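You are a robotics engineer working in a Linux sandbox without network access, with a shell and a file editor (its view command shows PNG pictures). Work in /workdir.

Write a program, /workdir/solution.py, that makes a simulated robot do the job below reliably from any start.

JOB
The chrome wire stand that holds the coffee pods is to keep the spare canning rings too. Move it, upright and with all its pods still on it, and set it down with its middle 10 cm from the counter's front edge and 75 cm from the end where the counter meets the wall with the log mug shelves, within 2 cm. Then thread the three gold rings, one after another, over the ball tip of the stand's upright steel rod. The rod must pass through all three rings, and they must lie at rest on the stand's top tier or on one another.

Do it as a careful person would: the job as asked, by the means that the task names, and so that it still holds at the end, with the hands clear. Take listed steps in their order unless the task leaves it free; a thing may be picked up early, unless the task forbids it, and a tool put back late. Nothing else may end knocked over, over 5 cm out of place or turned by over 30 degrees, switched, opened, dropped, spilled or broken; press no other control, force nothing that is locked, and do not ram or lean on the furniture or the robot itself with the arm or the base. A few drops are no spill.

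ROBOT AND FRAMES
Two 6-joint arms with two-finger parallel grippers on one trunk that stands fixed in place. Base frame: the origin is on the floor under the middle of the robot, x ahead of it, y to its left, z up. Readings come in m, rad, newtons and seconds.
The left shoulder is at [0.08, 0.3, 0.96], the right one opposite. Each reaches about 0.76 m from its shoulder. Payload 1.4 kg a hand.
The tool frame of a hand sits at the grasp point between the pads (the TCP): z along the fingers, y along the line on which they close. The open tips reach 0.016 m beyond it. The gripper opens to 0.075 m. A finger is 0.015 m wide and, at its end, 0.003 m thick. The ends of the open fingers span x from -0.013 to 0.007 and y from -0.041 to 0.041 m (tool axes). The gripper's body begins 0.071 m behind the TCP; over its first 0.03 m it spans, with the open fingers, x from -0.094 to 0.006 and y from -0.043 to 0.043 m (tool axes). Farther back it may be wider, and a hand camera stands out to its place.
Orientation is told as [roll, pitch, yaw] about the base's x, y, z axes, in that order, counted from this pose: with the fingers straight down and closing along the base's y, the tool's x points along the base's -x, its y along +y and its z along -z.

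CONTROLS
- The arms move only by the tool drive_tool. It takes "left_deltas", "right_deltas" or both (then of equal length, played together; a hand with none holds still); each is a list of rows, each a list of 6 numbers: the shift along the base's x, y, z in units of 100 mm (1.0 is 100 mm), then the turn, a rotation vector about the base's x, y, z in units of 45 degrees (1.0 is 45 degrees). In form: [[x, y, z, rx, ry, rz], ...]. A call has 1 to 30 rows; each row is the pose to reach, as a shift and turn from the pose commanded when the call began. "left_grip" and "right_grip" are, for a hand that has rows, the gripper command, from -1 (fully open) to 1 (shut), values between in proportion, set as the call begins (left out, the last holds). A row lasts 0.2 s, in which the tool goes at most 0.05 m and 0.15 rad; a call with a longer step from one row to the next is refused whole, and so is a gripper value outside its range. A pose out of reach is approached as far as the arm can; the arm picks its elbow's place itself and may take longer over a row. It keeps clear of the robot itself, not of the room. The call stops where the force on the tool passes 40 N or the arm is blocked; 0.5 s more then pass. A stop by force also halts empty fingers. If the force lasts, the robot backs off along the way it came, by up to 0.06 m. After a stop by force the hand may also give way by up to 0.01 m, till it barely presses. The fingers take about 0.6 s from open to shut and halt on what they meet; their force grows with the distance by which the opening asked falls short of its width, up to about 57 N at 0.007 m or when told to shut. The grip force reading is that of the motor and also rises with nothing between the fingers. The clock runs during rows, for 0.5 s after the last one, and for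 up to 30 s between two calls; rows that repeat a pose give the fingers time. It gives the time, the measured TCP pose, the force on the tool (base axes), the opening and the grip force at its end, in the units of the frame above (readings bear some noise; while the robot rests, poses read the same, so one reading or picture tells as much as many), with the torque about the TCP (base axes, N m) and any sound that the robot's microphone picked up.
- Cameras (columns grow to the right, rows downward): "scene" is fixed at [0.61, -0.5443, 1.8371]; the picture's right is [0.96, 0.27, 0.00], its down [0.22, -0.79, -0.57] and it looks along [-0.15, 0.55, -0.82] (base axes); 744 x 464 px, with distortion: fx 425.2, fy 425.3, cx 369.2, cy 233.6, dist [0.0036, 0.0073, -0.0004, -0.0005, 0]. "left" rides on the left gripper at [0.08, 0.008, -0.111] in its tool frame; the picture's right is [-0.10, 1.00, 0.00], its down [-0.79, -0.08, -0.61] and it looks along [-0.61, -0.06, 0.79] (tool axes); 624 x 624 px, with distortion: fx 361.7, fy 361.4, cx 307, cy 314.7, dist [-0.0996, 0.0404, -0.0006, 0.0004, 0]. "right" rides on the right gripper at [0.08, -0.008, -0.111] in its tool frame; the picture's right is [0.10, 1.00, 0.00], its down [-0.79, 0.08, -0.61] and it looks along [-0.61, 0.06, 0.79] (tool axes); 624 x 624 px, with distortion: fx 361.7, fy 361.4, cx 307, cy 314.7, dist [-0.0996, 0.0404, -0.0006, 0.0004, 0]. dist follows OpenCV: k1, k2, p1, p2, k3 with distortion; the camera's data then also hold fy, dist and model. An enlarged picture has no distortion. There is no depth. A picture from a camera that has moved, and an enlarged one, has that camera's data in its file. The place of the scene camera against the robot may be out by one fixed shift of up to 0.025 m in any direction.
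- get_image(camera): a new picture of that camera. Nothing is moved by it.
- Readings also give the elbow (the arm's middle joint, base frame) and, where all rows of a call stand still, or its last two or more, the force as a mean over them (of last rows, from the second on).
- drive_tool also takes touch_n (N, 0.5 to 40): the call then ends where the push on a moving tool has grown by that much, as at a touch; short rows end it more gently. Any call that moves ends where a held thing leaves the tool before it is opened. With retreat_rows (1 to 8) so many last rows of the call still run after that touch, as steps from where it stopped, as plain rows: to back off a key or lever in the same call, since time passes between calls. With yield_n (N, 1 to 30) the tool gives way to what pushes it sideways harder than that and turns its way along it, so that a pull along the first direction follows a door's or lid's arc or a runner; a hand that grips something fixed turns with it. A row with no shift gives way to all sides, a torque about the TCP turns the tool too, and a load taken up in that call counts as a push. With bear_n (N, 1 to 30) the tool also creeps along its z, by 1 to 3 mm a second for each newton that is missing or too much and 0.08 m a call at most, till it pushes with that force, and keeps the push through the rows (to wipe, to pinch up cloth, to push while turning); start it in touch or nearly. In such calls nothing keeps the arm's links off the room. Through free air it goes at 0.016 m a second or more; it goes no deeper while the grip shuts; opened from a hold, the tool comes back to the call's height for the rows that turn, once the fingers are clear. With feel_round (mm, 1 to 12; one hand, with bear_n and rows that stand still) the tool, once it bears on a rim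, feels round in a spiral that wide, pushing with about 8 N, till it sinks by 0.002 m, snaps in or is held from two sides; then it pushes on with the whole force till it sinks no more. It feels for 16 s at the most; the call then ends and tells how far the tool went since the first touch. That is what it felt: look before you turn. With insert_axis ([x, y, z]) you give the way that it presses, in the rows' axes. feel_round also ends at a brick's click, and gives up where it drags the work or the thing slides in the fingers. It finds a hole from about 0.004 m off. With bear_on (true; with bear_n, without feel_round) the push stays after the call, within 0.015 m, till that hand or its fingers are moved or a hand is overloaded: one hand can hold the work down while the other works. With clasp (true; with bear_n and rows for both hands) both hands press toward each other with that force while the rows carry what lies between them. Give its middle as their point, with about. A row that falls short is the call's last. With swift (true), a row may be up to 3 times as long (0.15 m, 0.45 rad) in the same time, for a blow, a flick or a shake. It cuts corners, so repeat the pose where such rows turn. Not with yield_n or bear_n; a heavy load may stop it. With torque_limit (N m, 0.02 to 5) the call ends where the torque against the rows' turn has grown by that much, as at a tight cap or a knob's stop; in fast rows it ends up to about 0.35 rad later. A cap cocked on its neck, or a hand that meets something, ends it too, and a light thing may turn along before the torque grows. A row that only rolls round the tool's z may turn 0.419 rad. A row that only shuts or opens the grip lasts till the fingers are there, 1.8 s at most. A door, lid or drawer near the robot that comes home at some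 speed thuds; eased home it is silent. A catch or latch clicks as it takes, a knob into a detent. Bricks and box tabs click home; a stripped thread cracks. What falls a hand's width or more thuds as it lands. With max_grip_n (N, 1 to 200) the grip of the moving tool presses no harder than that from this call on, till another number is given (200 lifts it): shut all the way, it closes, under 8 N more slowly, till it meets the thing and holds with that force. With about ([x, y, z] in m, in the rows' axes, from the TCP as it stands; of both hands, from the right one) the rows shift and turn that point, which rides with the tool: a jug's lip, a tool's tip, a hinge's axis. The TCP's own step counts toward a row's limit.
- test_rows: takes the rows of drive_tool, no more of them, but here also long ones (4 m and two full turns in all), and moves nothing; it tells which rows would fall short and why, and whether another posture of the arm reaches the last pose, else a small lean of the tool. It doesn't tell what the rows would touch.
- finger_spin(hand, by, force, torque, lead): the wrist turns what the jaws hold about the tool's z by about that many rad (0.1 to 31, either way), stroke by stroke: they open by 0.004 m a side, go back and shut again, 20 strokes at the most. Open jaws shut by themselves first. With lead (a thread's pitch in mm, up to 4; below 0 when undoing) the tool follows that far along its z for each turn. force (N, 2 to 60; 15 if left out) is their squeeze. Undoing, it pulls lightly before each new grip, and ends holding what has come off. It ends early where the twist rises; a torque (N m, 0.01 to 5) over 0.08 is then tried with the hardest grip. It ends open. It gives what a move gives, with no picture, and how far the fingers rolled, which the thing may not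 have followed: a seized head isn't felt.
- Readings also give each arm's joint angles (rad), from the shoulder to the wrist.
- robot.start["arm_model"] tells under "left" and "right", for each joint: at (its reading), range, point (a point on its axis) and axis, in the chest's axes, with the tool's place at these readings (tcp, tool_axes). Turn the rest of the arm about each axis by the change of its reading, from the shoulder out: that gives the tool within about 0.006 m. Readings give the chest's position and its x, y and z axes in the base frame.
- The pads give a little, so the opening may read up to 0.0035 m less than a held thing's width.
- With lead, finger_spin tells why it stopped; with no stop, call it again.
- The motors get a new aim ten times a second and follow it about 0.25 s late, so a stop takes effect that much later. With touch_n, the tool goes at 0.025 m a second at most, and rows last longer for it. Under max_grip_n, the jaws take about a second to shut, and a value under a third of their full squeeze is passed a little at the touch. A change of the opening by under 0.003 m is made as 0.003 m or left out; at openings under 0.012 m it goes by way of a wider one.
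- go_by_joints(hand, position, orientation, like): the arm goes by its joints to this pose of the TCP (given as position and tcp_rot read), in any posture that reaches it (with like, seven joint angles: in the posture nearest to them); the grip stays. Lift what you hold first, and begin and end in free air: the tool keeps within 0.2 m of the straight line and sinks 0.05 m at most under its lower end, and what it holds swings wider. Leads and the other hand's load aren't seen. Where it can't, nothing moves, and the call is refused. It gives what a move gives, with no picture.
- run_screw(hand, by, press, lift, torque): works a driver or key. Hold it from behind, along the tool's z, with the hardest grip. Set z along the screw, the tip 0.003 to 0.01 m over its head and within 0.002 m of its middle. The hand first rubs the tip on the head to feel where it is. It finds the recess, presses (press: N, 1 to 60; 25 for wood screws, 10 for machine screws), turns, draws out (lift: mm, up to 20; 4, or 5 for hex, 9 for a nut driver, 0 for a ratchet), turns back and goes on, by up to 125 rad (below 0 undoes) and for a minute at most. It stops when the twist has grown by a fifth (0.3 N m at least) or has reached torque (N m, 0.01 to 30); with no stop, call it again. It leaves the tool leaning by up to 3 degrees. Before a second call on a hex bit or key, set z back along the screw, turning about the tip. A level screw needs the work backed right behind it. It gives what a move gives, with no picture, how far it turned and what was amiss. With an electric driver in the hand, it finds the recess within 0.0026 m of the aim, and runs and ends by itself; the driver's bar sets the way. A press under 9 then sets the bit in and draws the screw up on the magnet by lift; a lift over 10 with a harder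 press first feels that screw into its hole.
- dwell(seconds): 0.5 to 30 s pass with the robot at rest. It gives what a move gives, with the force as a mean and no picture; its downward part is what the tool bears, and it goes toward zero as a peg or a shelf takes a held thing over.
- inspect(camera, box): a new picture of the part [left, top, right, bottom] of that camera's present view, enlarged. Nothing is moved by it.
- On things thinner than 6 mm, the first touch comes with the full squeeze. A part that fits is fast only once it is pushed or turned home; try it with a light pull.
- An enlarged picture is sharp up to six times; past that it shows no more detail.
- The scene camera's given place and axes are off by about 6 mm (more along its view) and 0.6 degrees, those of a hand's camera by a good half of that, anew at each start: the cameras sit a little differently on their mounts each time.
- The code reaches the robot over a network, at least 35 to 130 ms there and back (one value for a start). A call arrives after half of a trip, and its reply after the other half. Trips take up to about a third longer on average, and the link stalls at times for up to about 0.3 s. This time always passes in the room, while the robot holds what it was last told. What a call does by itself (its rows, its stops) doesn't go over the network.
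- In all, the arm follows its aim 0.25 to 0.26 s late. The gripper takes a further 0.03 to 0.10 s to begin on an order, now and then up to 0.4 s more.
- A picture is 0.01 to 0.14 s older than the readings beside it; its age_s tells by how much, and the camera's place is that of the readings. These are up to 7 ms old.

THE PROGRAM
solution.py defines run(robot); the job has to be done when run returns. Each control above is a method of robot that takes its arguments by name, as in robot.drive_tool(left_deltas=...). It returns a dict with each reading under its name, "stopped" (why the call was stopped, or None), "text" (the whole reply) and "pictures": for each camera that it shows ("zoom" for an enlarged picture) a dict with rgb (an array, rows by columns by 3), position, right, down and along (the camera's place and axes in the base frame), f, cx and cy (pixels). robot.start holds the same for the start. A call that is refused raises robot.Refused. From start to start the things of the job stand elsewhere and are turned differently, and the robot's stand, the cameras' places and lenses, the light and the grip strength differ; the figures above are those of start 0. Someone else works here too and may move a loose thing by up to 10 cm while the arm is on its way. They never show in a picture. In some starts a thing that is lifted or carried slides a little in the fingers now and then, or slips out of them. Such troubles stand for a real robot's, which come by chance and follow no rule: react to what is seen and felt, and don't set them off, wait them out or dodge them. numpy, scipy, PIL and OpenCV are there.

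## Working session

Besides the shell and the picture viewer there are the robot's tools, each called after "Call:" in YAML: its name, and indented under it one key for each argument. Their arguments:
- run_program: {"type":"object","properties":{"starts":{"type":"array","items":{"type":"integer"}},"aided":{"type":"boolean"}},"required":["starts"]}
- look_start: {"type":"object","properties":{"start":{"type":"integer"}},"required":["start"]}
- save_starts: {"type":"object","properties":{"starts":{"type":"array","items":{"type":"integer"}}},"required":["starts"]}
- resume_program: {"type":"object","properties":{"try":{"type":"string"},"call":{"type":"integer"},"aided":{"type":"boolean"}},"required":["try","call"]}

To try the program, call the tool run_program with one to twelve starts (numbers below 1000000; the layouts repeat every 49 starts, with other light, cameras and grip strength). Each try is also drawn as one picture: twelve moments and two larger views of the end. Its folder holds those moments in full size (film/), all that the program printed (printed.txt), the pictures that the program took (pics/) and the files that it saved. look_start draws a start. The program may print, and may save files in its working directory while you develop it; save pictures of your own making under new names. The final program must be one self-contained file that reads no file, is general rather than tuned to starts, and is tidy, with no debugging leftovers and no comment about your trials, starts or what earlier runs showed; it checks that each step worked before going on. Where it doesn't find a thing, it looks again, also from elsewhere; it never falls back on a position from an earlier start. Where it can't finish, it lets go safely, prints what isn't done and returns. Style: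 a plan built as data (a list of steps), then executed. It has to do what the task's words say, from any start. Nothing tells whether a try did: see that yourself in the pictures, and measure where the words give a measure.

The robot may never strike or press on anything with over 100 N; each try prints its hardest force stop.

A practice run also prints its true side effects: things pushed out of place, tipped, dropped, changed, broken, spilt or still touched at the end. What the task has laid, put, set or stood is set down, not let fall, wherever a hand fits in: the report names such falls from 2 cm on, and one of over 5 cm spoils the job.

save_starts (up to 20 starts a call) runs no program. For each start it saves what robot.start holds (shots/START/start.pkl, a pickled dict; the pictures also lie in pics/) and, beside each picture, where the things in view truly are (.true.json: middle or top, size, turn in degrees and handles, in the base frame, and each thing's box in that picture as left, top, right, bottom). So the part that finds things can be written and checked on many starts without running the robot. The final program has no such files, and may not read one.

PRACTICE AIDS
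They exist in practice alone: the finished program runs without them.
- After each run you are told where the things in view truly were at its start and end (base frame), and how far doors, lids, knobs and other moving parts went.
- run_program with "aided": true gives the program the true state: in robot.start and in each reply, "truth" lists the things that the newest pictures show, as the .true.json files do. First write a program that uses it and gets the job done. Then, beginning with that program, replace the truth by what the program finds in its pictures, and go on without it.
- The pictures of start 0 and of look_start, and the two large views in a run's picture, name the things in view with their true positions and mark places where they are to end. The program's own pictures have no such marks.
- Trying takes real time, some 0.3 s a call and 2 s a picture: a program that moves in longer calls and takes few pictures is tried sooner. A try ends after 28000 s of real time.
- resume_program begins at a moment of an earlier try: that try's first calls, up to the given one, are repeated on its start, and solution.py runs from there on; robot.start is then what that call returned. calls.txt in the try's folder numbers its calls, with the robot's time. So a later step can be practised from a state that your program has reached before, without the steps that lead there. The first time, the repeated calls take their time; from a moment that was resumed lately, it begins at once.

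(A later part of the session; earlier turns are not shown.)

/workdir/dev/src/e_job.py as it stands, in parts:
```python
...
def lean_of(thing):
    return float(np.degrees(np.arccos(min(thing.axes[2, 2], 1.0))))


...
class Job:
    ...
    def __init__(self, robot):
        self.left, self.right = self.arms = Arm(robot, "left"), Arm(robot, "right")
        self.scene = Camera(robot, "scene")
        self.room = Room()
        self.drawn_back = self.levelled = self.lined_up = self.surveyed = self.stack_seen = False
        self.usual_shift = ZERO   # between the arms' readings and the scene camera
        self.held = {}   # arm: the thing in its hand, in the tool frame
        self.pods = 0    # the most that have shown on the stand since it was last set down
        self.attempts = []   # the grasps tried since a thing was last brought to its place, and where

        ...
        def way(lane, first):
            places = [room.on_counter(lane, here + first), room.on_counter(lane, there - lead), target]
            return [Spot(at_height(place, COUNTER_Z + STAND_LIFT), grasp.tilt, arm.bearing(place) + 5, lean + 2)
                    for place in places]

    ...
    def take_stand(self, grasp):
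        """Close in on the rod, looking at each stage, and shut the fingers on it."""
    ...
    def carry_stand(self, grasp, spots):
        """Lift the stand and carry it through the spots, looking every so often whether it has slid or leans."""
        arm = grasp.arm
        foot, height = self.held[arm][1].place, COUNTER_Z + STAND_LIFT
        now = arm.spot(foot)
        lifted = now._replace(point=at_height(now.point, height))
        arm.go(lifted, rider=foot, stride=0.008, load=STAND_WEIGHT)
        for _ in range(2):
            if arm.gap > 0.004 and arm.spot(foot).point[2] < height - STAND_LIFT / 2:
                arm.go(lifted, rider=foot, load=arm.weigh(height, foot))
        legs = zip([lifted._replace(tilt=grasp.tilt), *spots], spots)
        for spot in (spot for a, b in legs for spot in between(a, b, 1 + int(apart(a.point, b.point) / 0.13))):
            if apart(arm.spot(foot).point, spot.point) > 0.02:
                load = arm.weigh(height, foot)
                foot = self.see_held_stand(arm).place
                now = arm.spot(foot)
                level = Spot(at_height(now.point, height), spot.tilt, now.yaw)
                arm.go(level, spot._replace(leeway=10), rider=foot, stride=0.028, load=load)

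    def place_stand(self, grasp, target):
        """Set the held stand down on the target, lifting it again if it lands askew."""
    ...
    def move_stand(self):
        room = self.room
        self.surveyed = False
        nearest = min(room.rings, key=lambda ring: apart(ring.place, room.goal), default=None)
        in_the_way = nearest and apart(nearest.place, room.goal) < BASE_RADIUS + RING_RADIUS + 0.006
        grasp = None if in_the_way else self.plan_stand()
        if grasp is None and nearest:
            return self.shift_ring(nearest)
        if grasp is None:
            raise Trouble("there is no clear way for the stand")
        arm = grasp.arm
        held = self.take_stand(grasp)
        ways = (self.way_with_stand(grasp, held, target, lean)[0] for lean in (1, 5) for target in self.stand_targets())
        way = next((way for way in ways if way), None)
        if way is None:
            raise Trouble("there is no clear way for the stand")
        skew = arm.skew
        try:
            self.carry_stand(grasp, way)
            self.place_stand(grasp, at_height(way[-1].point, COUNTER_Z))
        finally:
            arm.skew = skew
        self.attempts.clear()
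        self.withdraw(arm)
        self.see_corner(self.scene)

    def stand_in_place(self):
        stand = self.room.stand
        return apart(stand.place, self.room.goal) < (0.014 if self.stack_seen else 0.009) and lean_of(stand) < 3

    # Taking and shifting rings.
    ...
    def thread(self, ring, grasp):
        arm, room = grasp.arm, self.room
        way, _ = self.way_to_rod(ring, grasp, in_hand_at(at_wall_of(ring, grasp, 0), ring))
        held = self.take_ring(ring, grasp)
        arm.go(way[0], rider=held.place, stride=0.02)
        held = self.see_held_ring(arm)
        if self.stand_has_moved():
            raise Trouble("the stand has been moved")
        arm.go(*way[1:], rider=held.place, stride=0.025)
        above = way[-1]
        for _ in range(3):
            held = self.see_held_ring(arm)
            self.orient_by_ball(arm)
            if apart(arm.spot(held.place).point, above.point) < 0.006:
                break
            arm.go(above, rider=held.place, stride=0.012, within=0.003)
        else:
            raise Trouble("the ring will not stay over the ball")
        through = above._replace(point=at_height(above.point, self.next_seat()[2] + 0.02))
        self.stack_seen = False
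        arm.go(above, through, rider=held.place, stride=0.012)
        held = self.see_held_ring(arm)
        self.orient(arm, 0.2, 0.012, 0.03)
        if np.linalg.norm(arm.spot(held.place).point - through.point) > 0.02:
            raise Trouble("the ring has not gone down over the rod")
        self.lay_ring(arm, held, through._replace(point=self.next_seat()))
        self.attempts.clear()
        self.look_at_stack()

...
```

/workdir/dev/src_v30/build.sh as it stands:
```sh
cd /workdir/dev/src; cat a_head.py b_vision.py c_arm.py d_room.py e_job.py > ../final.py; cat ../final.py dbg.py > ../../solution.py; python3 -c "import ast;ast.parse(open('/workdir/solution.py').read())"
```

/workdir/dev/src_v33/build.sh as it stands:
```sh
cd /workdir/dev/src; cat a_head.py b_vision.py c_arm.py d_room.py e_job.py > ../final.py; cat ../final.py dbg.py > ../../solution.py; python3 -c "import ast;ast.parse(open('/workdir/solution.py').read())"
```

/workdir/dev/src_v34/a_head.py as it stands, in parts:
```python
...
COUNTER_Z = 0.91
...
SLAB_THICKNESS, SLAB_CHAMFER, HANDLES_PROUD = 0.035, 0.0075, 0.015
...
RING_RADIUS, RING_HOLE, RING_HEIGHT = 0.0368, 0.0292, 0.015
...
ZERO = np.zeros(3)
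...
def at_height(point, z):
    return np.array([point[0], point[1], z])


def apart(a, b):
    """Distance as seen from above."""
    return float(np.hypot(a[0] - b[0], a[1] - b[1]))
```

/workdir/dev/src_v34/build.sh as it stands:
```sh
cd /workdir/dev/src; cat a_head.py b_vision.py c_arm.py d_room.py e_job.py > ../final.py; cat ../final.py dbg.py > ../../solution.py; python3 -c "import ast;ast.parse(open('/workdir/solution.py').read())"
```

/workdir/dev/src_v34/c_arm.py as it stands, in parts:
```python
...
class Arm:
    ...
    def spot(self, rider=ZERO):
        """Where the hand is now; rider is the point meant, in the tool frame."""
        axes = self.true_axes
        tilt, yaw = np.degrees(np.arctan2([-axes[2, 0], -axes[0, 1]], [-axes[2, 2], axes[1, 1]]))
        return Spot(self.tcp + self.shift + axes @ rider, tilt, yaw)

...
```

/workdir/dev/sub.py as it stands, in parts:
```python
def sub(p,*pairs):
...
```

```bash
cd /workdir/dev; python3 - <<'E'
from sub import sub
sub('e_job.py',
('''        self.attempts = []   # the grasps''','''        self.aimed_at = ZERO   # where the stand was last to be set down
        self.attempts = []   # the grasps'''),
('''        arm = grasp.arm
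        held = self.take_stand(grasp)
''','''        arm = grasp.arm
        near_miss = max(apart(room.stand.place, room.goal), apart(self.aimed_at, room.goal)) < 0.02
        allowance = 0.7 * near_miss * (self.aimed_at - room.stand.place)
        held = self.take_stand(grasp)
'''),
('''            self.place_stand(grasp, at_height(way[-1].point, COUNTER_Z))
''','''            self.aimed_at = at_height(way[-1].point + allowance, COUNTER_Z)
            self.place_stand(grasp, self.aimed_at)
'''),
('''        stand = self.room.stand
        return apart(stand.place, self.room.goal) < (0.014 if self.stack_seen else 0.009) and lean_of(stand) < 3
''','''        """Whether the stand is upright and near enough to its place, by either front edge."""
        stand = self.room.stand
        deep, aside, _ = np.abs((stand.place - self.room.goal) @ self.room.axes)
        return np.hypot(deep + HANDLES_PROUD / 2, aside) < (0.019 if self.stack_seen else 0.015) and lean_of(stand) < 3
'''),
('''        if np.linalg.norm(arm.spot(held.place).point - through.point) > 0.02:
''','''        now = arm.spot(held.place).point
        if apart(now, room.stand.place) > RING_HOLE or now[2] > through.point[2] + 0.02:
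'''))
E
sh build.sh; cd ..; python3 dev/tab.py 0 | head -40
```

```text
0 (0.0, 0.0, 0.0) [([0.65, 0.38, 1.035], 0.0)] [[0.494, 0.154], [0.575, -0.071], [0.563, -0.345]] cam [0.61, -0.54, 1.84] [0.4, 0.3, 0.89]
1 (0.0, 0.05, 0.0) [([0.653, 0.334, 1.035], 94.0)] [[0.502, 0.201], [0.562, 0.034], [0.61, -0.302]] cam [1.04, -0.5, 1.57] [0.4, 0.3, 0.89]
2 (0.0, 0.0, 0.0) [([0.638, 0.305, 1.035], 94.0)] [[0.531, 0.133], [0.601, 0.017], [0.587, -0.454]] cam [0.47, -0.8, 1.7] [0.4, 0.3, 0.89]
3 (0.05, 0.05, 0.0) [([0.69, 0.477, 1.035], 83.0)] [[0.614, 0.258], [0.646, 0.029], [0.693, -0.302]] cam [0.41, -0.56, 1.8] [0.4, 0.3, 0.89]
4 (0.0, 0.0, 0.0) [([0.657, 0.41, 1.035], 92.0)] [[0.555, 0.123], [0.547, -0.049], [0.628, -0.381]] cam [0.49, -0.58, 1.87] [0.4, 0.3, 0.89]
5 (0.0, 0.0, 0.0) [([0.598, 0.379, 1.035], -84.0)] [[0.57, 0.077], [0.523, -0.052], [0.643, -0.426]] cam [0.91, -0.67, 2.19] [0.4, 0.3, 0.89]
6 (0.05, 0.05, 0.0) [([0.646, 0.345, 1.035], -2.0)] [[0.591, 0.205], [0.57, 0.078], [0.686, -0.349]] cam [0.97, -0.61, 1.63] [0.4, 0.3, 0.89]
7 (0.0, 0.05, 0.0) [([0.65, 0.43, 1.035], 0.0)] [[0.578, 0.125], [0.512, -0.014], [0.666, -0.306]] cam [0.34, -0.51, 1.83] [0.4, 0.3, 0.89]
8 (0.0, 0.0, 0.0) [([0.653, 0.326, 1.035], 8.0)] [[0.488, 0.113], [0.566, -0.05], [0.568, -0.355]] cam [1.01, -0.32, 1.81] [0.4, 0.3, 0.89]
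9 (0.05, 0.0, 0.0) [([0.651, 0.379, 1.035], -96.0)] [[0.544, 0.115], [0.623, -0.021], [0.551, -0.362]] cam [0.13, -0.65, 1.64] [0.4, 0.3, 0.89]
10 (0.0, 0.0, 0.0) [([0.547, 0.443, 1.035], -93.0)] [[0.493, 0.16], [0.482, -0.051], [0.664, -0.344]] cam [0.17, -0.57, 1.79] [0.4, 0.3, 0.89]
11 (0.0, 0.0, 0.0) [([0.64, 0.357, 1.035], -4.0)] [[0.49, 0.115], [0.524, -0.026], [0.528, -0.416]] cam [0.56, -0.79, 2.15] [0.4, 0.3, 0.89]
12 (0.0, 0.0, 0.0) [([0.615, 0.417, 1.035], 176.0)] [[0.525, 0.128], [0.493, 0.01], [0.531, -0.438]] cam [0.86, -0.72, 1.66] [0.4, 0.3, 0.88]
13 (0.0, 0.0, 0.0) [([0.65, 0.38, 1.035], 0.0)] [[0.5, 0.111], [0.528, -0.069], [0.628, -0.342]] cam [0.34, -0.48, 1.89] [0.4, 0.3, 0.89]
14 (0.0, 0.0, 0.0) [([0.656, 0.294, 1.035], -95.0)] [[0.501, 0.196], [0.57, 0.07], [0.578, -0.361]] cam [0.04, -0.54, 1.71] [0.4, 0.3, 0.89]
15 (0.0, 0.0, 0.0) [([0.711, 0.415, 1.035], 92.0)] [[0.508, 0.084], [0.53, -0.035], [0.532, -0.438]] cam [0.14, -0.7, 1.72] [0.39, 0.3, 0.89]
16 (0.05, 0.05, 0.0) [([0.645, 0.46, 1.035], -8.0)] [[0.613, 0.258], [0.59, 0.056], [0.6, -0.329]] cam [0.22, -0.36, 1.91] [0.4, 0.3, 0.89]
17 (0.0, 0.05, 0.0) [([0.631, 0.417, 1.035], 91.0)] [[0.589, 0.165], [0.518, -0.001], [0.537, -0.401]] cam [0.28, -0.7, 1.73] [0.4, 0.3, 0.89]
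18 (0.0, 0.05, 0.0) [([0.581, 0.379, 1.035], -91.0)] [[0.511, 0.118], [0.534, -0.004], [0.544, -0.327]] cam [0.53, -0.8, 2.07] [0.31, 0.3, 0.89]
19 (0.0, 0.1, 0.0) [([0.631, 0.427, 1.035], -92.0)] [[0.511, 0.227], [0.573, 0.11], [0.538, -0.275]] cam [0.91, -0.34, 1.86] [0.25, 0.49, 0.89]
20 (0.0, 0.05, 0.0) [([0.606, 0.442, 1.035], -177.0)] [[0.589, 0.251], [0.554, 0.034], [0.536, -0.313]] cam [0.69, -0.65, 1.66] [0.4, 0.3, 0.89]
21 (0.0, 0.05, 0.0) [([0.568, 0.415, 1.035], 174.0)] [[0.543, 0.163], [0.535, 0.034], [0.562, -0.373]] cam [0.14, -0.58, 1.76] [0.4, 0.3, 0.89]
22 (0.05, 0.05, 0.0) [([0.682, 0.411, 1.035], -2.0)] [[0.582, 0.122], [0.613, 0.011], [0.536, -0.417]] cam [-0.01, -0.53, 1.72] [0.4, 0.3, 0.89]
23 (0.0, 0.0, 0.0) [([0.657, 0.326, 1.035], 2.0)] [[0.53, 0.089], [0.512, -0.074], [0.567, -0.48]] cam [0.06, -0.59, 1.78] [0.4, 0.3, 0.89]
24 (0.0, 0.0, 0.0) [([0.557, 0.285, 1.035], 87.0)] [[0.513, 0.074], [0.503, -0.034], [0.633, -0.352]] cam [0.08, -0.7, 2.1] [0.3, 0.3, 0.89]
25 (0.0, 0.0, 0.0) [([0.584, 0.267, 1.035], -172.0)] [[0.495, 0.077], [0.546, -0.028], [0.548, -0.429]] cam [0.76, -0.67, 1.73] [0.31, 0.3, 0.88]
26 (0.0, 0.1, 0.0) [([0.605, 0.45, 1.035], -4.0)] [[0.587, 0.209], [0.493, 0.094], [0.563, -0.289]] cam [0.39, -0.57, 1.8] [0.25, 0.49, 0.88]
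27 (0.05, 0.0, 0.0) [([0.641, 0.4, 1.035], -1.0)] [[0.578, 0.189], [0.598, -0.008], [0.629, -0.334]] cam [0.16, -0.54, 1.74] [0.4, 0.3, 0.89]
28 (0.0, 0.0, 0.0) [([0.582, 0.379, 1.035], 88.0)] [[0.507, 0.132], [0.564, -0.023], [0.602, -0.352]] cam [-0.05, -0.75, 2.0] [0.31, 0.3, 0.88]
29 (0.0, 0.0, 0.0) [([0.626, 0.36, 1.035], 83.0)] [[0.539, 0.109], [0.578, -0.029], [0.612, -0.408]] cam [0.98, -0.63, 1.65] [0.4, 0.3, 0.89]
30 (0.0, 0.0, 0.0) [([0.659, 0.398, 1.035], -178.0)] [[0.582, 0.186], [0.607, 0.006], [0.652, -0.376]] cam [0.12, -0.56, 1.76] [0.39, 0.3, 0.89]
31 (0.0, 0.0, 0.0) [([0.65, 0.38, 1.035], 0.0)] [[0.545, 0.076], [0.581, -0.048], [0.496, -0.334]] cam [0.07, -1.2, 2.16] [0.4, 0.3, 0.89]
32 (0.0, 0.0, 0.0) [([0.604, 0.342, 1.035], -85.0)] [[0.542, 0.117], [0.501, -0.064], [0.661, -0.358]] cam [0.19, -0.63, 1.71] [0.31, 0.3, 0.89]
33 (0.05, 0.0, 0.0) [([0.656, 0.319, 1.035], -180.0)] [[0.594, 0.1], [0.601, -0.018], [0.699, -0.402]] cam [0.07, -0.62, 1.65] [0.4, 0.3, 0.89]
34 (0.0, 0.0, 0.0) [([0.635, 0.339, 1.035], 89.0)] [[0.585, 0.113], [0.492, -0.024], [0.6, -0.482]] cam [0.52, -0.65, 1.89] [0.4, 0.3, 0.89]
35 (0.05, 0.0, 0.0) [([0.663, 0.378, 1.035], 96.0)] [[0.62, 0.092], [0.595, -0.021], [0.567, -0.453]] cam [0.23, -0.63, 1.82] [0.4, 0.3, 0.88]
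```

Call:
run_program:
  starts: [58,84,51,53,54,55,56,57,59,60,61,62]
  aided: true

```text
start 58: the program ran to its end; ended at 300 s after 245 calls; force stops 0; side effects: none; picture: runs/035_start58/film.png
truly, at the start (base frame, m): pod stand middle [0.651, 0.379, 1.035], turned -96.0 degrees; canning ring middle [0.544, 0.115, 0.917], turned -99.0 degrees; canning ring middle [0.623, -0.021, 0.917], turned -178.0 degrees; canning ring middle [0.551, -0.362, 0.917], turned -48.0 degrees; coffee pod middle [0.617, 0.35, 0.94], turned -96.0 degrees; coffee pod middle [0.622, 0.413, 0.94], turned -96.0 degrees; coffee pod middle [0.68, 0.345, 0.94], turned -96.0 degrees; coffee pod middle [0.685, 0.408, 0.94], turned -96.0 degrees; coffee cabinet right drawer middle [0.717, -0.274, 0.742], slid to 0.0 (shut 0.0, open 0.384); coffee cabinet left drawer middle [0.717, 0.242, 0.742], slid to 0.0 (shut 0.0, open 0.384)
truly, at the end (base frame, m): pod stand middle [0.598, -0.202, 1.035], turned -159.0 degrees; canning ring middle [0.607, -0.2, 1.116], turned -144.0 degrees; canning ring middle [0.601, -0.2, 1.101], turned 171.0 degrees; canning ring middle [0.602, -0.199, 1.086], turned -16.0 degrees; coffee pod middle [0.557, -0.184, 0.94], turned -159.0 degrees; coffee pod middle [0.58, -0.243, 0.94], turned -159.0 degrees; red door curtain middle [0.055, 0.472, 1.195], turned to 0.0 degrees (shut 0.0, open 80.0); coffee pod middle [0.615, -0.161, 0.94], turned -159.0 degrees; coffee pod middle [0.637, -0.22, 0.94], turned -159.0 degrees; back door middle [0.035, 0.631, 0.861], turned to 0.0 degrees (shut 0.0, open 100.0)
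truly, parts that move: coffee cabinet right drawer slides from 0 (shut) to 384 (open) mm: 0 at the start, 0 to 0 on the way, 0 at the end; coffee cabinet left drawer slides from 0 (shut) to 384 (open) mm: 0 at the start, 0 to 0 on the way, 0 at the end; red door curtain turns from 0 (shut) to 80 (open) degrees: 0 at the start, 0 to 0 on the way, 0 at the end; back door turns from 0 (shut) to 100 (open) degrees: 0 at the start, 0 to 0 on the way, 0 at the end; coffee maker lid turns from 0 (shut) to 75 (open) degrees: 54.9 at the start, 54.9 to 54.9 on the way, 54.9 at the end; pendant light switch turns from -25 (shut) to 25 (open) degrees: 25 at the start, 25 to 25 on the way, 25 at the end; ceiling light switch turns from -25 (shut) to 25 (open) degrees: -25 at the start, -25 to -25 on the way, -25 at the end; pod coffee maker small cup button slides from 0 (shut) to 3 (open) mm: -0 at the start, -0 to -0 on the way, -0 at the end
thread ring 2: the right hand does not see the thing where it was
Done: the stand is at its new place with the three rings on its rod.

start 84: the program ran to its end; ended at 319 s after 299 calls; force stops 0; side effects: none; picture: runs/035_start84/film.png
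truly, at the start (base frame, m): pod stand middle [0.663, 0.378, 1.035], turned 96.0 degrees; canning ring middle [0.62, 0.092, 0.917], turned -45.0 degrees; canning ring middle [0.595, -0.021, 0.917], turned 172.0 degrees; canning ring middle [0.567, -0.453, 0.917], turned -113.0 degrees; coffee pod middle [0.635, 0.343, 0.94], turned 96.0 degrees; coffee pod middle [0.628, 0.406, 0.94], turned 96.0 degrees; coffee pod middle [0.698, 0.35, 0.94], turned 96.0 degrees; coffee pod middle [0.691, 0.413, 0.94], turned 96.0 degrees; coffee cabinet right drawer middle [0.717, -0.274, 0.742], slid to 0.0 (shut 0.0, open 0.384); coffee cabinet left drawer middle [0.717, 0.242, 0.742], slid to 0.0 (shut 0.0, open 0.384)
truly, at the end (base frame, m): pod stand middle [0.598, -0.192, 1.035], turned 35.0 degrees; canning ring middle [0.603, -0.191, 1.116], turned -78.0 degrees; canning ring middle [0.603, -0.192, 1.086], turned 147.0 degrees; canning ring middle [0.597, -0.191, 1.101], turned -78.0 degrees; coffee pod middle [0.557, -0.186, 0.94], turned 35.0 degrees; coffee pod middle [0.592, -0.236, 0.94], turned 35.0 degrees; back door lever middle [0.348, 0.631, 0.98], turned to -0.0 degrees (shut 0.0, open 45.0); red door curtain middle [0.055, 0.472, 1.195], turned to 0.0 degrees (shut 0.0, open 80.0); coffee pod middle [0.607, -0.148, 0.94], turned 36.0 degrees; coffee pod middle [0.647, -0.201, 0.94], turned 37.0 degrees; back door middle [0.035, 0.631, 0.861], turned to 0.0 degrees (shut 0.0, open 100.0)
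truly, parts that move: coffee cabinet right drawer slides from 0 (shut) to 384 (open) mm: 0 at the start, 0 to 0 on the way, 0 at the end; coffee cabinet left drawer slides from 0 (shut) to 384 (open) mm: 0 at the start, 0 to 0 on the way, 0 at the end; red door curtain turns from 0 (shut) to 80 (open) degrees: 0 at the start, 0 to 0 on the way, 0 at the end; back door turns from 0 (shut) to 100 (open) degrees: 0 at the start, 0 to 0 on the way, 0 at the end; back door lever turns from 0 (shut) to 45 (open) degrees: -0 at the start, -0 to -0 on the way, -0 at the end; ceiling light switch turns from -25 (shut) to 25 (open) degrees: -25 at the start, -25 to -25 on the way, -25 at the end; coffee maker lid turns from 0 (shut) to 75 (open) degrees: 54.9 at the start, 54.9 to 54.9 on the way, 54.9 at the end; pendant light switch turns from -25 (shut) to 25 (open) degrees: 25 at the start, 25 to 25 on the way, 25 at the end
Done: the stand is at its new place with the three rings on its rod.

start 51: the program ran to its end; ended at 249 s after 212 calls; force stops 0; side effects: none; picture: runs/035_start51/film.png
truly, at the start (base frame, m): pod stand middle [0.638, 0.305, 1.035], turned 94.0 degrees; canning ring middle [0.531, 0.133, 0.917], turned 158.0 degrees; canning ring middle [0.601, 0.017, 0.917], turned 168.0 degrees; canning ring middle [0.587, -0.454, 0.917], turned -52.0 degrees; coffee pod middle [0.604, 0.334, 0.94], turned 94.0 degrees; coffee pod middle [0.609, 0.271, 0.94], turned 94.0 degrees; coffee pod middle [0.667, 0.339, 0.94], turned 94.0 degrees; coffee pod middle [0.672, 0.276, 0.94], turned 94.0 degrees; coffee cabinet right drawer middle [0.667, -0.274, 0.742], slid to 0.0 (shut 0.0, open 0.384); coffee cabinet left drawer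 middle [0.667, 0.242, 0.742], slid to 0.0 (shut 0.0, open 0.384); back door lever middle [0.298, 0.631, 0.98], turned to -0.0 degrees (shut 0.0, open 45.0); creamer canister middle [0.715, 0.03, 1.035], turned -25.0 degrees
truly, at the end (base frame, m): pod stand middle [0.548, -0.198, 1.035], turned 40.0 degrees; canning ring middle [0.552, -0.199, 1.116], turned 128.0 degrees; canning ring middle [0.551, -0.2, 1.086], turned 149.0 degrees; canning ring middle [0.552, -0.198, 1.101], turned -24.0 degrees; coffee pod middle [0.503, -0.195, 0.94], turned 40.0 degrees; coffee pod middle [0.544, -0.243, 0.94], turned 40.0 degrees; coffee pod middle [0.552, -0.154, 0.94], turned 40.0 degrees; coffee pod middle [0.594, -0.202, 0.94], turned 40.0 degrees; red door curtain middle [0.005, 0.472, 1.195], turned to 0.0 degrees (shut 0.0, open 80.0); back door middle [-0.015, 0.631, 0.861], turned to 0.0 degrees (shut 0.0, open 100.0)
truly, parts that move: coffee cabinet right drawer slides from 0 (shut) to 384 (open) mm: 0 at the start, 0 to 0 on the way, 0 at the end; coffee cabinet left drawer slides from 0 (shut) to 384 (open) mm: 0 at the start, 0 to 0 on the way, 0 at the end; back door lever turns from 0 (shut) to 45 (open) degrees: -0 at the start, -0 to -0 on the way, -0 at the end; red door curtain turns from 0 (shut) to 80 (open) degrees: 0 at the start, 0 to 0 on the way, 0 at the end; back door turns from 0 (shut) to 100 (open) degrees: 0 at the start, 0 to 0 on the way, 0 at the end; coffee maker lid turns from 0 (shut) to 75 (open) degrees: 54.9 at the start, 54.9 to 54.9 on the way, 54.9 at the end; pod coffee maker small cup button slides from 0 (shut) to 3 (open) mm: -0 at the start, -0 to -0 on the way, -0 at the end; pendant light switch turns from -25 (shut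) to 25 (open) degrees: 25 at the start, 25 to 25 on the way, 25 at the end
thread ring 3: the right hand does not see the thing where it was
Done: the stand is at its new place with the three rings on its rod.

start 53: the program ran to its end; ended at 238 s after 204 calls; force stops 0; side effects: none; picture: runs/035_start53/film.png
truly, at the start (base frame, m): pod stand middle [0.657, 0.41, 1.035], turned 92.0 degrees; canning ring middle [0.555, 0.123, 0.917], turned 152.0 degrees; canning ring middle [0.547, -0.049, 0.917], turned -87.0 degrees; canning ring middle [0.628, -0.381, 0.917], turned -149.0 degrees; coffee pod middle [0.627, 0.376, 0.94], turned 92.0 degrees; coffee pod middle [0.623, 0.44, 0.94], turned 92.0 degrees; coffee cabinet right drawer middle [0.667, -0.274, 0.742], slid to 0.0 (shut 0.0, open 0.384); coffee pod middle [0.691, 0.38, 0.94], turned 92.0 degrees; coffee cabinet left drawer middle [0.667, 0.242, 0.742], slid to 0.0 (shut 0.0, open 0.384); coffee pod middle [0.687, 0.444, 0.94], turned 92.0 degrees; back door lever middle [0.298, 0.631, 0.98], turned to -0.0 degrees (shut 0.0, open 45.0); creamer canister middle [0.715, 0.03, 1.035], turned -25.0 degrees
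truly, at the end (base frame, m): pod stand middle [0.543, -0.193, 1.035], turned 27.0 degrees; canning ring middle [0.546, -0.196, 1.116], turned 119.0 degrees; canning ring middle [0.542, -0.195, 1.086], turned -112.0 degrees; canning ring middle [0.544, -0.193, 1.101], turned -117.0 degrees; coffee pod middle [0.5, -0.181, 0.94], turned 27.0 degrees; coffee pod middle [0.53, -0.237, 0.94], turned 27.0 degrees; coffee pod middle [0.556, -0.151, 0.94], turned 27.0 degrees; back door lever middle [0.298, 0.631, 0.98], turned to -0.0 degrees (shut 0.0, open 45.0); coffee pod middle [0.586, -0.207, 0.94], turned 27.0 degrees; red door curtain middle [0.005, 0.472, 1.195], turned to 0.0 degrees (shut 0.0, open 80.0); back door middle [-0.015, 0.631, 0.861], turned to 0.0 degrees (shut 0.0, open 100.0)
truly, parts that move: coffee cabinet right drawer slides from 0 (shut) to 384 (open) mm: 0 at the start, 0 to 0 on the way, 0 at the end; coffee cabinet left drawer slides from 0 (shut) to 384 (open) mm: 0 at the start, 0 to 0 on the way, 0 at the end; back door lever turns from 0 (shut) to 45 (open) degrees: -0 at the start, -0 to -0 on the way, -0 at the end; red door curtain turns from 0 (shut) to 80 (open) degrees: 0 at the start, 0 to 0 on the way, 0 at the end; back door turns from 0 (shut) to 100 (open) degrees: 0 at the start, 0 to 0 on the way, 0 at the end; coffee maker lid turns from 0 (shut) to 75 (open) degrees: 54.9 at the start, 54.9 to 54.9 on the way, 54.9 at the end; pod coffee maker small cup button slides from 0 (shut) to 3 (open) mm: -0 at the start, -0 to -0 on the way, -0 at the end; pod coffee maker large cup button slides from 0 (shut) to 3 (open) mm: -0 at the start, -0 to -0 on the way, -0 at the end
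Done: the stand is at its new place with the three rings on its rod.

start 54: the program ran to its end; ended at 335 s after 275 calls; force stops 0; side effects: none; picture: runs/035_start54/film.png
truly, at the start (base frame, m): pod stand middle [0.598, 0.379, 1.035], turned -84.0 degrees; canning ring middle [0.57, 0.077, 0.917], turned -175.0 degrees; canning ring middle [0.523, -0.052, 0.917], turned 151.0 degrees; canning ring middle [0.643, -0.426, 0.917], turned 170.0 degrees; coffee pod middle [0.57, 0.344, 0.94], turned -84.0 degrees; coffee pod middle [0.563, 0.407, 0.94], turned -84.0 degrees; coffee pod middle [0.633, 0.351, 0.94], turned -84.0 degrees; coffee pod middle [0.626, 0.414, 0.94], turned -84.0 degrees; coffee cabinet right drawer middle [0.667, -0.274, 0.742], slid to 0.0 (shut 0.0, open 0.384); coffee cabinet left drawer middle [0.667, 0.242, 0.742], slid to 0.0 (shut 0.0, open 0.384); back door lever middle [0.298, 0.631, 0.98], turned to -0.0 degrees (shut 0.0, open 45.0); creamer canister middle [0.715, 0.03, 1.035], turned -25.0 degrees
truly, at the end (base frame, m): pod stand middle [0.546, -0.194, 1.035], turned -148.0 degrees; canning ring middle [0.549, -0.195, 1.116], turned 159.0 degrees; canning ring middle [0.547, -0.193, 1.086], turned 138.0 degrees; canning ring middle [0.549, -0.192, 1.101], turned -160.0 degrees; coffee pod middle [0.502, -0.185, 0.94], turned -147.0 degrees; coffee pod middle [0.536, -0.238, 0.94], turned -148.0 degrees; coffee pod middle [0.555, -0.15, 0.94], turned -147.0 degrees; back door lever middle [0.298, 0.631, 0.98], turned to -0.0 degrees (shut 0.0, open 45.0); coffee pod middle [0.592, -0.205, 0.94], turned -148.0 degrees; red door curtain middle [0.005, 0.472, 1.195], turned to 0.0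 degrees (shut 0.0, open 80.0); back door middle [-0.015, 0.631, 0.861], turned to 0.0 degrees (shut 0.0, open 100.0); coffee cabinet left drawer middle [0.667, 0.242, 0.742], slid to 0.0 (shut 0.0, open 0.384)
truly, parts that move: coffee cabinet right drawer slides from 0 (shut) to 384 (open) mm: 0 at the start, 0 to 0 on the way, 0 at the end; coffee cabinet left drawer slides from 0 (shut) to 384 (open) mm: 0 at the start, 0 to 0 on the way, 0 at the end; back door lever turns from 0 (shut) to 45 (open) degrees: -0 at the start, -0 to -0 on the way, -0 at the end; red door curtain turns from 0 (shut) to 80 (open) degrees: 0 at the start, 0 to 0 on the way, 0 at the end; back door turns from 0 (shut) to 100 (open) degrees: 0 at the start, 0 to 0 on the way, 0 at the end; pendant light switch turns from -25 (shut) to 25 (open) degrees: 25 at the start, 25 to 25 on the way, 25 at the end; ceiling light switch turns from -25 (shut) to 25 (open) degrees: -25 at the start, -25 to -25 on the way, -25 at the end; coffee maker lid turns from 0 (shut) to 75 (open) degrees: 54.9 at the start, 54.9 to 54.9 on the way, 54.9 at the end
thread ring 1: the right hand does not see the thing where it was
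thread ring 1: the ball is not where it was
Done: the stand is at its new place with the three rings on its rod.

start 55: the program ran to its end; ended at 298 s after 231 calls; force stops 0; side effects: none; picture: runs/035_start55/film.png
truly, at the start (base frame, m): pod stand middle [0.646, 0.345, 1.035], turned -2.0 degrees; canning ring middle [0.591, 0.205, 0.917], turned -171.0 degrees; canning ring middle [0.57, 0.078, 0.917], turned 52.0 degrees; canning ring middle [0.686, -0.349, 0.917], turned 124.0 degrees; coffee pod middle [0.614, 0.314, 0.94], turned -2.0 degrees; coffee pod middle [0.615, 0.377, 0.94], turned -2.0 degrees; coffee pod middle [0.677, 0.313, 0.94], turned -2.0 degrees; coffee pod middle [0.678, 0.376, 0.94], turned -2.0 degrees; coffee cabinet left drawer middle [0.717, 0.292, 0.742], slid to 0.0 (shut 0.0, open 0.384); coffee cabinet right drawer middle [0.717, -0.224, 0.742], slid to 0.0 (shut 0.0, open 0.384)
truly, at the end (base frame, m): pod stand middle [0.599, -0.15, 1.035], turned -58.0 degrees; canning ring middle [0.598, -0.149, 1.116], turned 132.0 degrees; canning ring middle [0.597, -0.148, 1.101], turned 23.0 degrees; canning ring middle [0.599, -0.15, 1.086], turned 161.0 degrees; coffee pod middle [0.555, -0.141, 0.94], turned -58.0 degrees; coffee pod middle [0.591, -0.194, 0.94], turned -58.0 degrees; red door curtain middle [0.055, 0.522, 1.195], turned to 0.0 degrees (shut 0.0, open 80.0); coffee pod middle [0.609, -0.106, 0.94], turned -58.0 degrees; coffee pod middle [0.641, -0.158, 0.94], turned -58.0 degrees; back door middle [0.035, 0.681, 0.861], turned to 0.0 degrees (shut 0.0, open 100.0)
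truly, parts that move: coffee cabinet left drawer slides from 0 (shut) to 384 (open) mm: 0 at the start, 0 to 0 on the way, 0 at the end; coffee cabinet right drawer slides from 0 (shut) to 384 (open) mm: 0 at the start, 0 to 0 on the way, 0 at the end; red door curtain turns from 0 (shut) to 80 (open) degrees: 0 at the start, 0 to 0 on the way, 0 at the end; back door turns from 0 (shut) to 100 (open) degrees: 0 at the start, 0 to 0 on the way, 0 at the end; coffee maker lid turns from 0 (shut) to 75 (open) degrees: 54.9 at the start, 54.9 to 54.9 on the way, 54.9 at the end; pendant light switch turns from -25 (shut) to 25 (open) degrees: 25 at the start, 25 to 25 on the way, 25 at the end; ceiling light switch turns from -25 (shut) to 25 (open) degrees: -25 at the start, -25 to -25 on the way, -25 at the end; pod coffee maker large cup button slides from 0 (shut) to 3 (open) mm: -0 at the start, -0 to -0 on the way, -0 at the end
thread ring 3: the right hand does not see the thing where it was
Done: the stand is at its new place with the three rings on its rod.

start 56: the program ran to its end; ended at 254 s after 207 calls; force stops 0; side effects: none; picture: runs/035_start56/film.png
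truly, at the start (base frame, m): pod stand middle [0.65, 0.43, 1.035], turned 0.0 degrees; canning ring middle [0.578, 0.125, 0.917], turned 47.0 degrees; canning ring middle [0.512, -0.014, 0.917], turned -109.0 degrees; canning ring middle [0.666, -0.306, 0.917], turned -94.0 degrees; coffee pod middle [0.619, 0.398, 0.94], turned 0.0 degrees; coffee pod middle [0.618, 0.461, 0.94], turned 0.0 degrees; coffee cabinet left drawer middle [0.667, 0.292, 0.742], slid to 0.0 (shut 0.0, open 0.384); coffee pod middle [0.682, 0.399, 0.94], turned 0.0 degrees; coffee cabinet right drawer middle [0.667, -0.224, 0.742], slid to 0.0 (shut 0.0, open 0.384); coffee pod middle [0.681, 0.462, 0.94], turned 0.0 degrees; back door lever middle [0.298, 0.681, 0.98], turned to -0.0 degrees (shut 0.0, open 45.0); creamer canister middle [0.715, 0.08, 1.035], turned -25.0 degrees
truly, at the end (base frame, m): pod stand middle [0.547, -0.148, 1.035], turned -63.0 degrees; canning ring middle [0.558, -0.147, 1.116], turned 12.0 degrees; canning ring middle [0.552, -0.149, 1.086], turned -127.0 degrees; canning ring middle [0.554, -0.148, 1.101], turned -72.0 degrees; coffee pod middle [0.504, -0.135, 0.94], turned -63.0 degrees; coffee pod middle [0.534, -0.192, 0.94], turned -63.0 degrees; coffee pod middle [0.56, -0.106, 0.94], turned -63.0 degrees; coffee pod middle [0.59, -0.162, 0.94], turned -63.0 degrees; back door lever middle [0.298, 0.681, 0.98], turned to -0.0 degrees (shut 0.0, open 45.0); red door curtain middle [0.005, 0.522, 1.195], turned to 0.0 degrees (shut 0.0, open 80.0)
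truly, parts that move: coffee cabinet left drawer slides from 0 (shut) to 384 (open) mm: 0 at the start, 0 to 0 on the way, 0 at the end; coffee cabinet right drawer slides from 0 (shut) to 384 (open) mm: 0 at the start, 0 to 0 on the way, 0 at the end; back door lever turns from 0 (shut) to 45 (open) degrees: -0 at the start, -0 to -0 on the way, -0 at the end; red door curtain turns from 0 (shut) to 80 (open) degrees: 0 at the start, 0 to 0 on the way, 0 at the end; coffee maker lid turns from 0 (shut) to 75 (open) degrees: 54.9 at the start, 54.9 to 54.9 on the way, 54.9 at the end; pendant light switch turns from -25 (shut) to 25 (open) degrees: 25 at the start, 25 to 25 on the way, 25 at the end; ceiling light switch turns from -25 (shut) to 25 (open) degrees: -25 at the start, -25 to -25 on the way, -25 at the end; pod coffee maker small cup button slides from 0 (shut) to 3 (open) mm: -0 at the start, -0 to -0 on the way, -0 at the end
thread ring 2: the ring has been moved
Done: the stand is at its new place with the three rings on its rod.

start 57: the program ran to its end; ended at 232 s after 220 calls; force stops 0; side effects: none; picture: runs/035_start57/film.png
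truly, at the start (base frame, m): pod stand middle [0.653, 0.326, 1.035], turned 8.0 degrees; canning ring middle [0.488, 0.113, 0.917], turned 9.0 degrees; canning ring middle [0.566, -0.05, 0.917], turned -146.0 degrees; canning ring middle [0.568, -0.355, 0.917], turned -59.0 degrees; coffee pod middle [0.617, 0.353, 0.94], turned 8.0 degrees; coffee pod middle [0.626, 0.29, 0.94], turned 8.0 degrees; coffee pod middle [0.68, 0.362, 0.94], turned 8.0 degrees; coffee pod middle [0.689, 0.299, 0.94], turned 8.0 degrees; coffee cabinet right drawer middle [0.667, -0.274, 0.742], slid to 0.0 (shut 0.0, open 0.384); coffee cabinet left drawer middle [0.667, 0.242, 0.742], slid to 0.0 (shut 0.0, open 0.384); back door lever middle [0.298, 0.631, 0.98], turned to -0.0 degrees (shut 0.0, open 45.0); creamer canister middle [0.715, 0.03, 1.035], turned -25.0 degrees
truly, at the end (base frame, m): pod stand middle [0.545, -0.201, 1.035], turned -46.0 degrees; canning ring middle [0.549, -0.201, 1.116], turned -34.0 degrees; canning ring middle [0.546, -0.203, 1.086], turned -175.0 degrees; canning ring middle [0.549, -0.201, 1.101], turned -32.0 degrees; coffee pod middle [0.501, -0.2, 0.94], turned -46.0 degrees; coffee pod middle [0.545, -0.245, 0.94], turned -46.0 degrees; coffee pod middle [0.546, -0.156, 0.94], turned -46.0 degrees; back door lever middle [0.298, 0.631, 0.98], turned to -0.0 degrees (shut 0.0, open 45.0); coffee pod middle [0.59, -0.201, 0.94], turned -46.0 degrees; red door curtain middle [0.005, 0.472, 1.195], turned to 0.0 degrees (shut 0.0, open 80.0); back door middle [-0.015, 0.631, 0.861], turned to 0.0 degrees (shut 0.0, open 100.0)
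truly, parts that move: coffee cabinet right drawer slides from 0 (shut) to 384 (open) mm: 0 at the start, 0 to 0 on the way, 0 at the end; coffee cabinet left drawer slides from 0 (shut) to 384 (open) mm: 0 at the start, 0 to 0 on the way, 0 at the end; back door lever turns from 0 (shut) to 45 (open) degrees: -0 at the start, -0 to -0 on the way, -0 at the end; red door curtain turns from 0 (shut) to 80 (open) degrees: 0 at the start, 0 to 0 on the way, 0 at the end; back door turns from 0 (shut) to 100 (open) degrees: 0 at the start, 0 to 0 on the way, 0 at the end; coffee maker lid turns from 0 (shut) to 75 (open) degrees: 54.9 at the start, 54.9 to 54.9 on the way, 54.9 at the end; pod coffee maker small cup button slides from 0 (shut) to 3 (open) mm: -0 at the start, -0 to -0 on the way, -0 at the end; pendant light switch turns from -25 (shut) to 25 (open) degrees: 25 at the start, 25 to 25 on the way, 25 at the end
Done: the stand is at its new place with the three rings on its rod.

start 59: the program ran to its end; ended at 243 s after 212 calls; force stops 0; side effects: none; picture: runs/035_start59/film.png
truly, at the start (base frame, m): pod stand middle [0.547, 0.443, 1.035], turned -93.0 degrees; canning ring middle [0.493, 0.16, 0.917], turned -119.0 degrees; canning ring middle [0.482, -0.051, 0.917], turned 93.0 degrees; canning ring middle [0.664, -0.344, 0.917], turned -52.0 degrees; coffee pod middle [0.514, 0.413, 0.94], turned -93.0 degrees; coffee pod middle [0.577, 0.41, 0.94], turned -93.0 degrees; coffee pod middle [0.517, 0.476, 0.94], turned -93.0 degrees; coffee pod middle [0.58, 0.473, 0.94], turned -93.0 degrees; coffee cabinet right drawer middle [0.667, -0.274, 0.742], slid to 0.0 (shut 0.0, open 0.384); coffee cabinet left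 drawer middle [0.667, 0.242, 0.742], slid to 0.0 (shut 0.0, open 0.384); back door lever middle [0.298, 0.631, 0.98], turned to -0.0 degrees (shut 0.0, open 45.0); creamer canister middle [0.715, 0.03, 1.035], turned -25.0 degrees
truly, at the end (base frame, m): pod stand middle [0.544, -0.201, 1.035], turned 179.0 degrees; canning ring middle [0.555, -0.199, 1.116], turned -165.0 degrees; canning ring middle [0.549, -0.201, 1.086], turned 64.0 degrees; canning ring middle [0.554, -0.199, 1.101], turned -28.0 degrees; coffee pod middle [0.512, -0.235, 0.94], turned 178.0 degrees; coffee pod middle [0.512, -0.17, 0.94], turned 178.0 degrees; coffee pod middle [0.577, -0.235, 0.94], turned 178.0 degrees; back door lever middle [0.298, 0.631, 0.98], turned to -0.0 degrees (shut 0.0, open 45.0); coffee pod middle [0.576, -0.17, 0.94], turned 179.0 degrees; red door curtain middle [0.005, 0.472, 1.195], turned to 0.0 degrees (shut 0.0, open 80.0); back door middle [-0.015, 0.631, 0.861], turned to 0.0 degrees (shut 0.0, open 100.0)
truly, parts that move: coffee cabinet right drawer slides from 0 (shut) to 384 (open) mm: 0 at the start, 0 to 0 on the way, 0 at the end; coffee cabinet left drawer slides from 0 (shut) to 384 (open) mm: 0 at the start, 0 to 0 on the way, 0 at the end; back door lever turns from 0 (shut) to 45 (open) degrees: -0 at the start, -0 to -0 on the way, -0 at the end; red door curtain turns from 0 (shut) to 80 (open) degrees: 0 at the start, 0 to 0 on the way, 0 at the end; back door turns from 0 (shut) to 100 (open) degrees: 0 at the start, 0 to 0 on the way, 0 at the end; pendant light switch turns from -25 (shut) to 25 (open) degrees: 25 at the start, 25 to 25 on the way, 25 at the end; ceiling light switch turns from -25 (shut) to 25 (open) degrees: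 -25 at the start, -25 to -25 on the way, -25 at the end; coffee maker lid turns from 0 (shut) to 75 (open) degrees: 54.9 at the start, 54.9 to 54.9 on the way, 54.9 at the end
Done: the stand is at its new place with the three rings on its rod.

start 60: the program ran to its end; ended at 226 s after 206 calls; force stops 0; side effects: none; picture: runs/035_start60/film.png
truly, at the start (base frame, m): pod stand middle [0.64, 0.357, 1.035], turned -4.0 degrees; canning ring middle [0.49, 0.115, 0.917], turned 4.0 degrees; canning ring middle [0.524, -0.026, 0.917], turned 38.0 degrees; canning ring middle [0.528, -0.416, 0.917], turned -90.0 degrees; coffee pod middle [0.606, 0.327, 0.94], turned -4.0 degrees; coffee pod middle [0.61, 0.391, 0.94], turned -4.0 degrees; coffee pod middle [0.67, 0.323, 0.94], turned -4.0 degrees; coffee pod middle [0.674, 0.387, 0.94], turned -4.0 degrees; coffee cabinet right drawer middle [0.667, -0.274, 0.742], slid to 0.0 (shut 0.0, open 0.384); coffee cabinet left drawer middle [0.667, 0.242, 0.742], slid to 0.0 (shut 0.0, open 0.384); back door lever middle [0.298, 0.631, 0.98], turned to -0.0 degrees (shut 0.0, open 45.0); creamer canister middle [0.715, 0.03, 1.035], turned -25.0 degrees
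truly, at the end (base frame, m): pod stand middle [0.546, -0.197, 1.035], turned -61.0 degrees; canning ring middle [0.55, -0.198, 1.116], turned -25.0 degrees; canning ring middle [0.547, -0.198, 1.086], turned 20.0 degrees; canning ring middle [0.548, -0.198, 1.101], turned -61.0 degrees; coffee pod middle [0.503, -0.185, 0.94], turned -61.0 degrees; coffee pod middle [0.534, -0.241, 0.94], turned -61.0 degrees; coffee pod middle [0.557, -0.154, 0.94], turned -61.0 degrees; back door lever middle [0.298, 0.631, 0.98], turned to -0.0 degrees (shut 0.0, open 45.0); coffee pod middle [0.59, -0.208, 0.94], turned -60.0 degrees; red door curtain middle [0.005, 0.472, 1.195], turned to 0.0 degrees (shut 0.0, open 80.0); back door middle [-0.015, 0.631, 0.861], turned to 0.0 degrees (shut 0.0, open 100.0); coffee cabinet right drawer middle [0.667, -0.274, 0.742], slid to 0.0 (shut 0.0, open 0.384)
truly, parts that move: coffee cabinet right drawer slides from 0 (shut) to 384 (open) mm: 0 at the start, 0 to 0 on the way, 0 at the end; coffee cabinet left drawer slides from 0 (shut) to 384 (open) mm: 0 at the start, 0 to 0 on the way, 0 at the end; back door lever turns from 0 (shut) to 45 (open) degrees: -0 at the start, -0 to -0 on the way, -0 at the end; red door curtain turns from 0 (shut) to 80 (open) degrees: 0 at the start, 0 to 0 on the way, 0 at the end; back door turns from 0 (shut) to 100 (open) degrees: 0 at the start, 0 to 0 on the way, 0 at the end; coffee maker lid turns from 0 (shut) to 75 (open) degrees: 54.9 at the start, 54.9 to 54.9 on the way, 54.9 at the end; pendant light switch turns from -25 (shut) to 25 (open) degrees: 25 at the start, 25 to 25 on the way, 25 at the end; ceiling light switch turns from -25 (shut) to 25 (open) degrees: -25 at the start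, -25 to -25 on the way, -25 at the end
Done: the stand is at its new place with the three rings on its rod.

start 61: the program ran to its end; ended at 243 s after 206 calls; force stops 0; side effects: none; picture: runs/035_start61/film.png
truly, at the start (base frame, m): pod stand middle [0.615, 0.417, 1.035], turned 176.0 degrees; canning ring middle [0.525, 0.128, 0.917], turned -127.0 degrees; canning ring middle [0.493, 0.01, 0.917], turned 32.0 degrees; canning ring middle [0.531, -0.438, 0.917], turned -112.0 degrees; coffee pod middle [0.581, 0.387, 0.94], turned 176.0 degrees; coffee pod middle [0.585, 0.451, 0.94], turned 176.0 degrees; coffee pod middle [0.645, 0.383, 0.94], turned 176.0 degrees; coffee pod middle [0.649, 0.447, 0.94], turned 176.0 degrees; coffee cabinet right drawer middle [0.667, -0.274, 0.742], slid to 0.0 (shut 0.0, open 0.384); coffee cabinet left drawer middle [0.667, 0.242, 0.742], slid to 0.0 (shut 0.0, open 0.384); creamer canister middle [0.715, 0.03, 1.035], turned -25.0 degrees
truly, at the end (base frame, m): pod stand middle [0.549, -0.198, 1.035], turned 107.0 degrees; canning ring middle [0.557, -0.2, 1.116], turned -164.0 degrees; canning ring middle [0.553, -0.2, 1.086], turned 4.0 degrees; canning ring middle [0.556, -0.2, 1.101], turned -79.0 degrees; coffee pod middle [0.528, -0.238, 0.94], turned 107.0 degrees; coffee pod middle [0.508, -0.178, 0.94], turned 107.0 degrees; coffee pod middle [0.588, -0.218, 0.94], turned 107.0 degrees; coffee pod middle [0.569, -0.158, 0.94], turned 106.0 degrees; red door curtain middle [0.005, 0.472, 1.195], turned to 0.0 degrees (shut 0.0, open 80.0); back door middle [-0.015, 0.631, 0.861], turned to 0.0 degrees (shut 0.0, open 100.0); coffee cabinet right drawer middle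 [0.667, -0.274, 0.742], slid to 0.0 (shut 0.0, open 0.384)
truly, parts that move: coffee cabinet right drawer slides from 0 (shut) to 384 (open) mm: 0 at the start, 0 to 0 on the way, 0 at the end; coffee cabinet left drawer slides from 0 (shut) to 384 (open) mm: 0 at the start, 0 to 0 on the way, 0 at the end; red door curtain turns from 0 (shut) to 80 (open) degrees: 0 at the start, 0 to 0 on the way, 0 at the end; back door turns from 0 (shut) to 100 (open) degrees: 0 at the start, 0 to 0 on the way, 0 at the end; coffee maker lid turns from 0 (shut) to 75 (open) degrees: 54.9 at the start, 54.9 to 54.9 on the way, 54.9 at the end; ceiling light switch turns from -25 (shut) to 25 (open) degrees: -25 at the start, -25 to -25 on the way, -25 at the end; pod coffee maker small cup button slides from 0 (shut) to 3 (open) mm: -0 at the start, -0 to -0 on the way, -0 at the end; pod coffee maker large cup button slides from 0 (shut) to 3 (open) mm: -0 at the start, -0 to -0 on the way, -0 at the end
Done: the stand is at its new place with the three rings on its rod.

start 62: the program ran to its end; ended at 224 s after 201 calls; force stops 0; side effects: none; picture: runs/035_start62/film.png
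truly, at the start (base frame, m): pod stand middle [0.65, 0.38, 1.035], turned 0.0 degrees; canning ring middle [0.5, 0.111, 0.917], turned -174.0 degrees; canning ring middle [0.528, -0.069, 0.917], turned 170.0 degrees; canning ring middle [0.628, -0.342, 0.917], turned 25.0 degrees; coffee pod middle [0.619, 0.348, 0.94], turned 0.0 degrees; coffee pod middle [0.618, 0.411, 0.94], turned 0.0 degrees; coffee pod middle [0.682, 0.349, 0.94], turned 0.0 degrees; coffee cabinet right drawer middle [0.667, -0.274, 0.742], slid to 0.0 (shut 0.0, open 0.384); coffee pod middle [0.681, 0.412, 0.94], turned 0.0 degrees; coffee cabinet left drawer middle [0.667, 0.242, 0.742], slid to 0.0 (shut 0.0, open 0.384); back door lever middle [0.298, 0.631, 0.98], turned to -0.0 degrees (shut 0.0, open 45.0); creamer canister middle [0.715, 0.03, 1.035], turned -25.0 degrees
truly, at the end (base frame, m): pod stand middle [0.545, -0.201, 1.035], turned -61.0 degrees; canning ring middle [0.548, -0.202, 1.116], turned 146.0 degrees; canning ring middle [0.546, -0.201, 1.086], turned 146.0 degrees; canning ring middle [0.548, -0.199, 1.101], turned 46.0 degrees; coffee pod middle [0.502, -0.189, 0.94], turned -61.0 degrees; coffee pod middle [0.533, -0.244, 0.94], turned -61.0 degrees; coffee pod middle [0.557, -0.157, 0.94], turned -61.0 degrees; back door lever middle [0.298, 0.631, 0.98], turned to -0.0 degrees (shut 0.0, open 45.0); coffee pod middle [0.588, -0.212, 0.94], turned -61.0 degrees; red door curtain middle [0.005, 0.472, 1.195], turned to 0.0 degrees (shut 0.0, open 80.0); back door middle [-0.015, 0.631, 0.861], turned to 0.0 degrees (shut 0.0, open 100.0)
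truly, parts that move: coffee cabinet right drawer slides from 0 (shut) to 384 (open) mm: 0 at the start, 0 to 0 on the way, 0 at the end; coffee cabinet left drawer slides from 0 (shut) to 384 (open) mm: 0 at the start, 0 to 0 on the way, 0 at the end; back door lever turns from 0 (shut) to 45 (open) degrees: -0 at the start, -0 to -0 on the way, -0 at the end; red door curtain turns from 0 (shut) to 80 (open) degrees: 0 at the start, 0 to 0 on the way, 0 at the end; back door turns from 0 (shut) to 100 (open) degrees: 0 at the start, 0 to 0 on the way, 0 at the end; coffee maker lid turns from 0 (shut) to 75 (open) degrees: 54.9 at the start, 54.9 to 54.9 on the way, 54.9 at the end; pendant light switch turns from -25 (shut) to 25 (open) degrees: 25 at the start, 25 to 25 on the way, 25 at the end; ceiling light switch turns from -25 (shut) to 25 (open) degrees: -25 at the start, -25 to -25 on the way, -25 at the end
Done: the stand is at its new place with the three rings on its rod.
```

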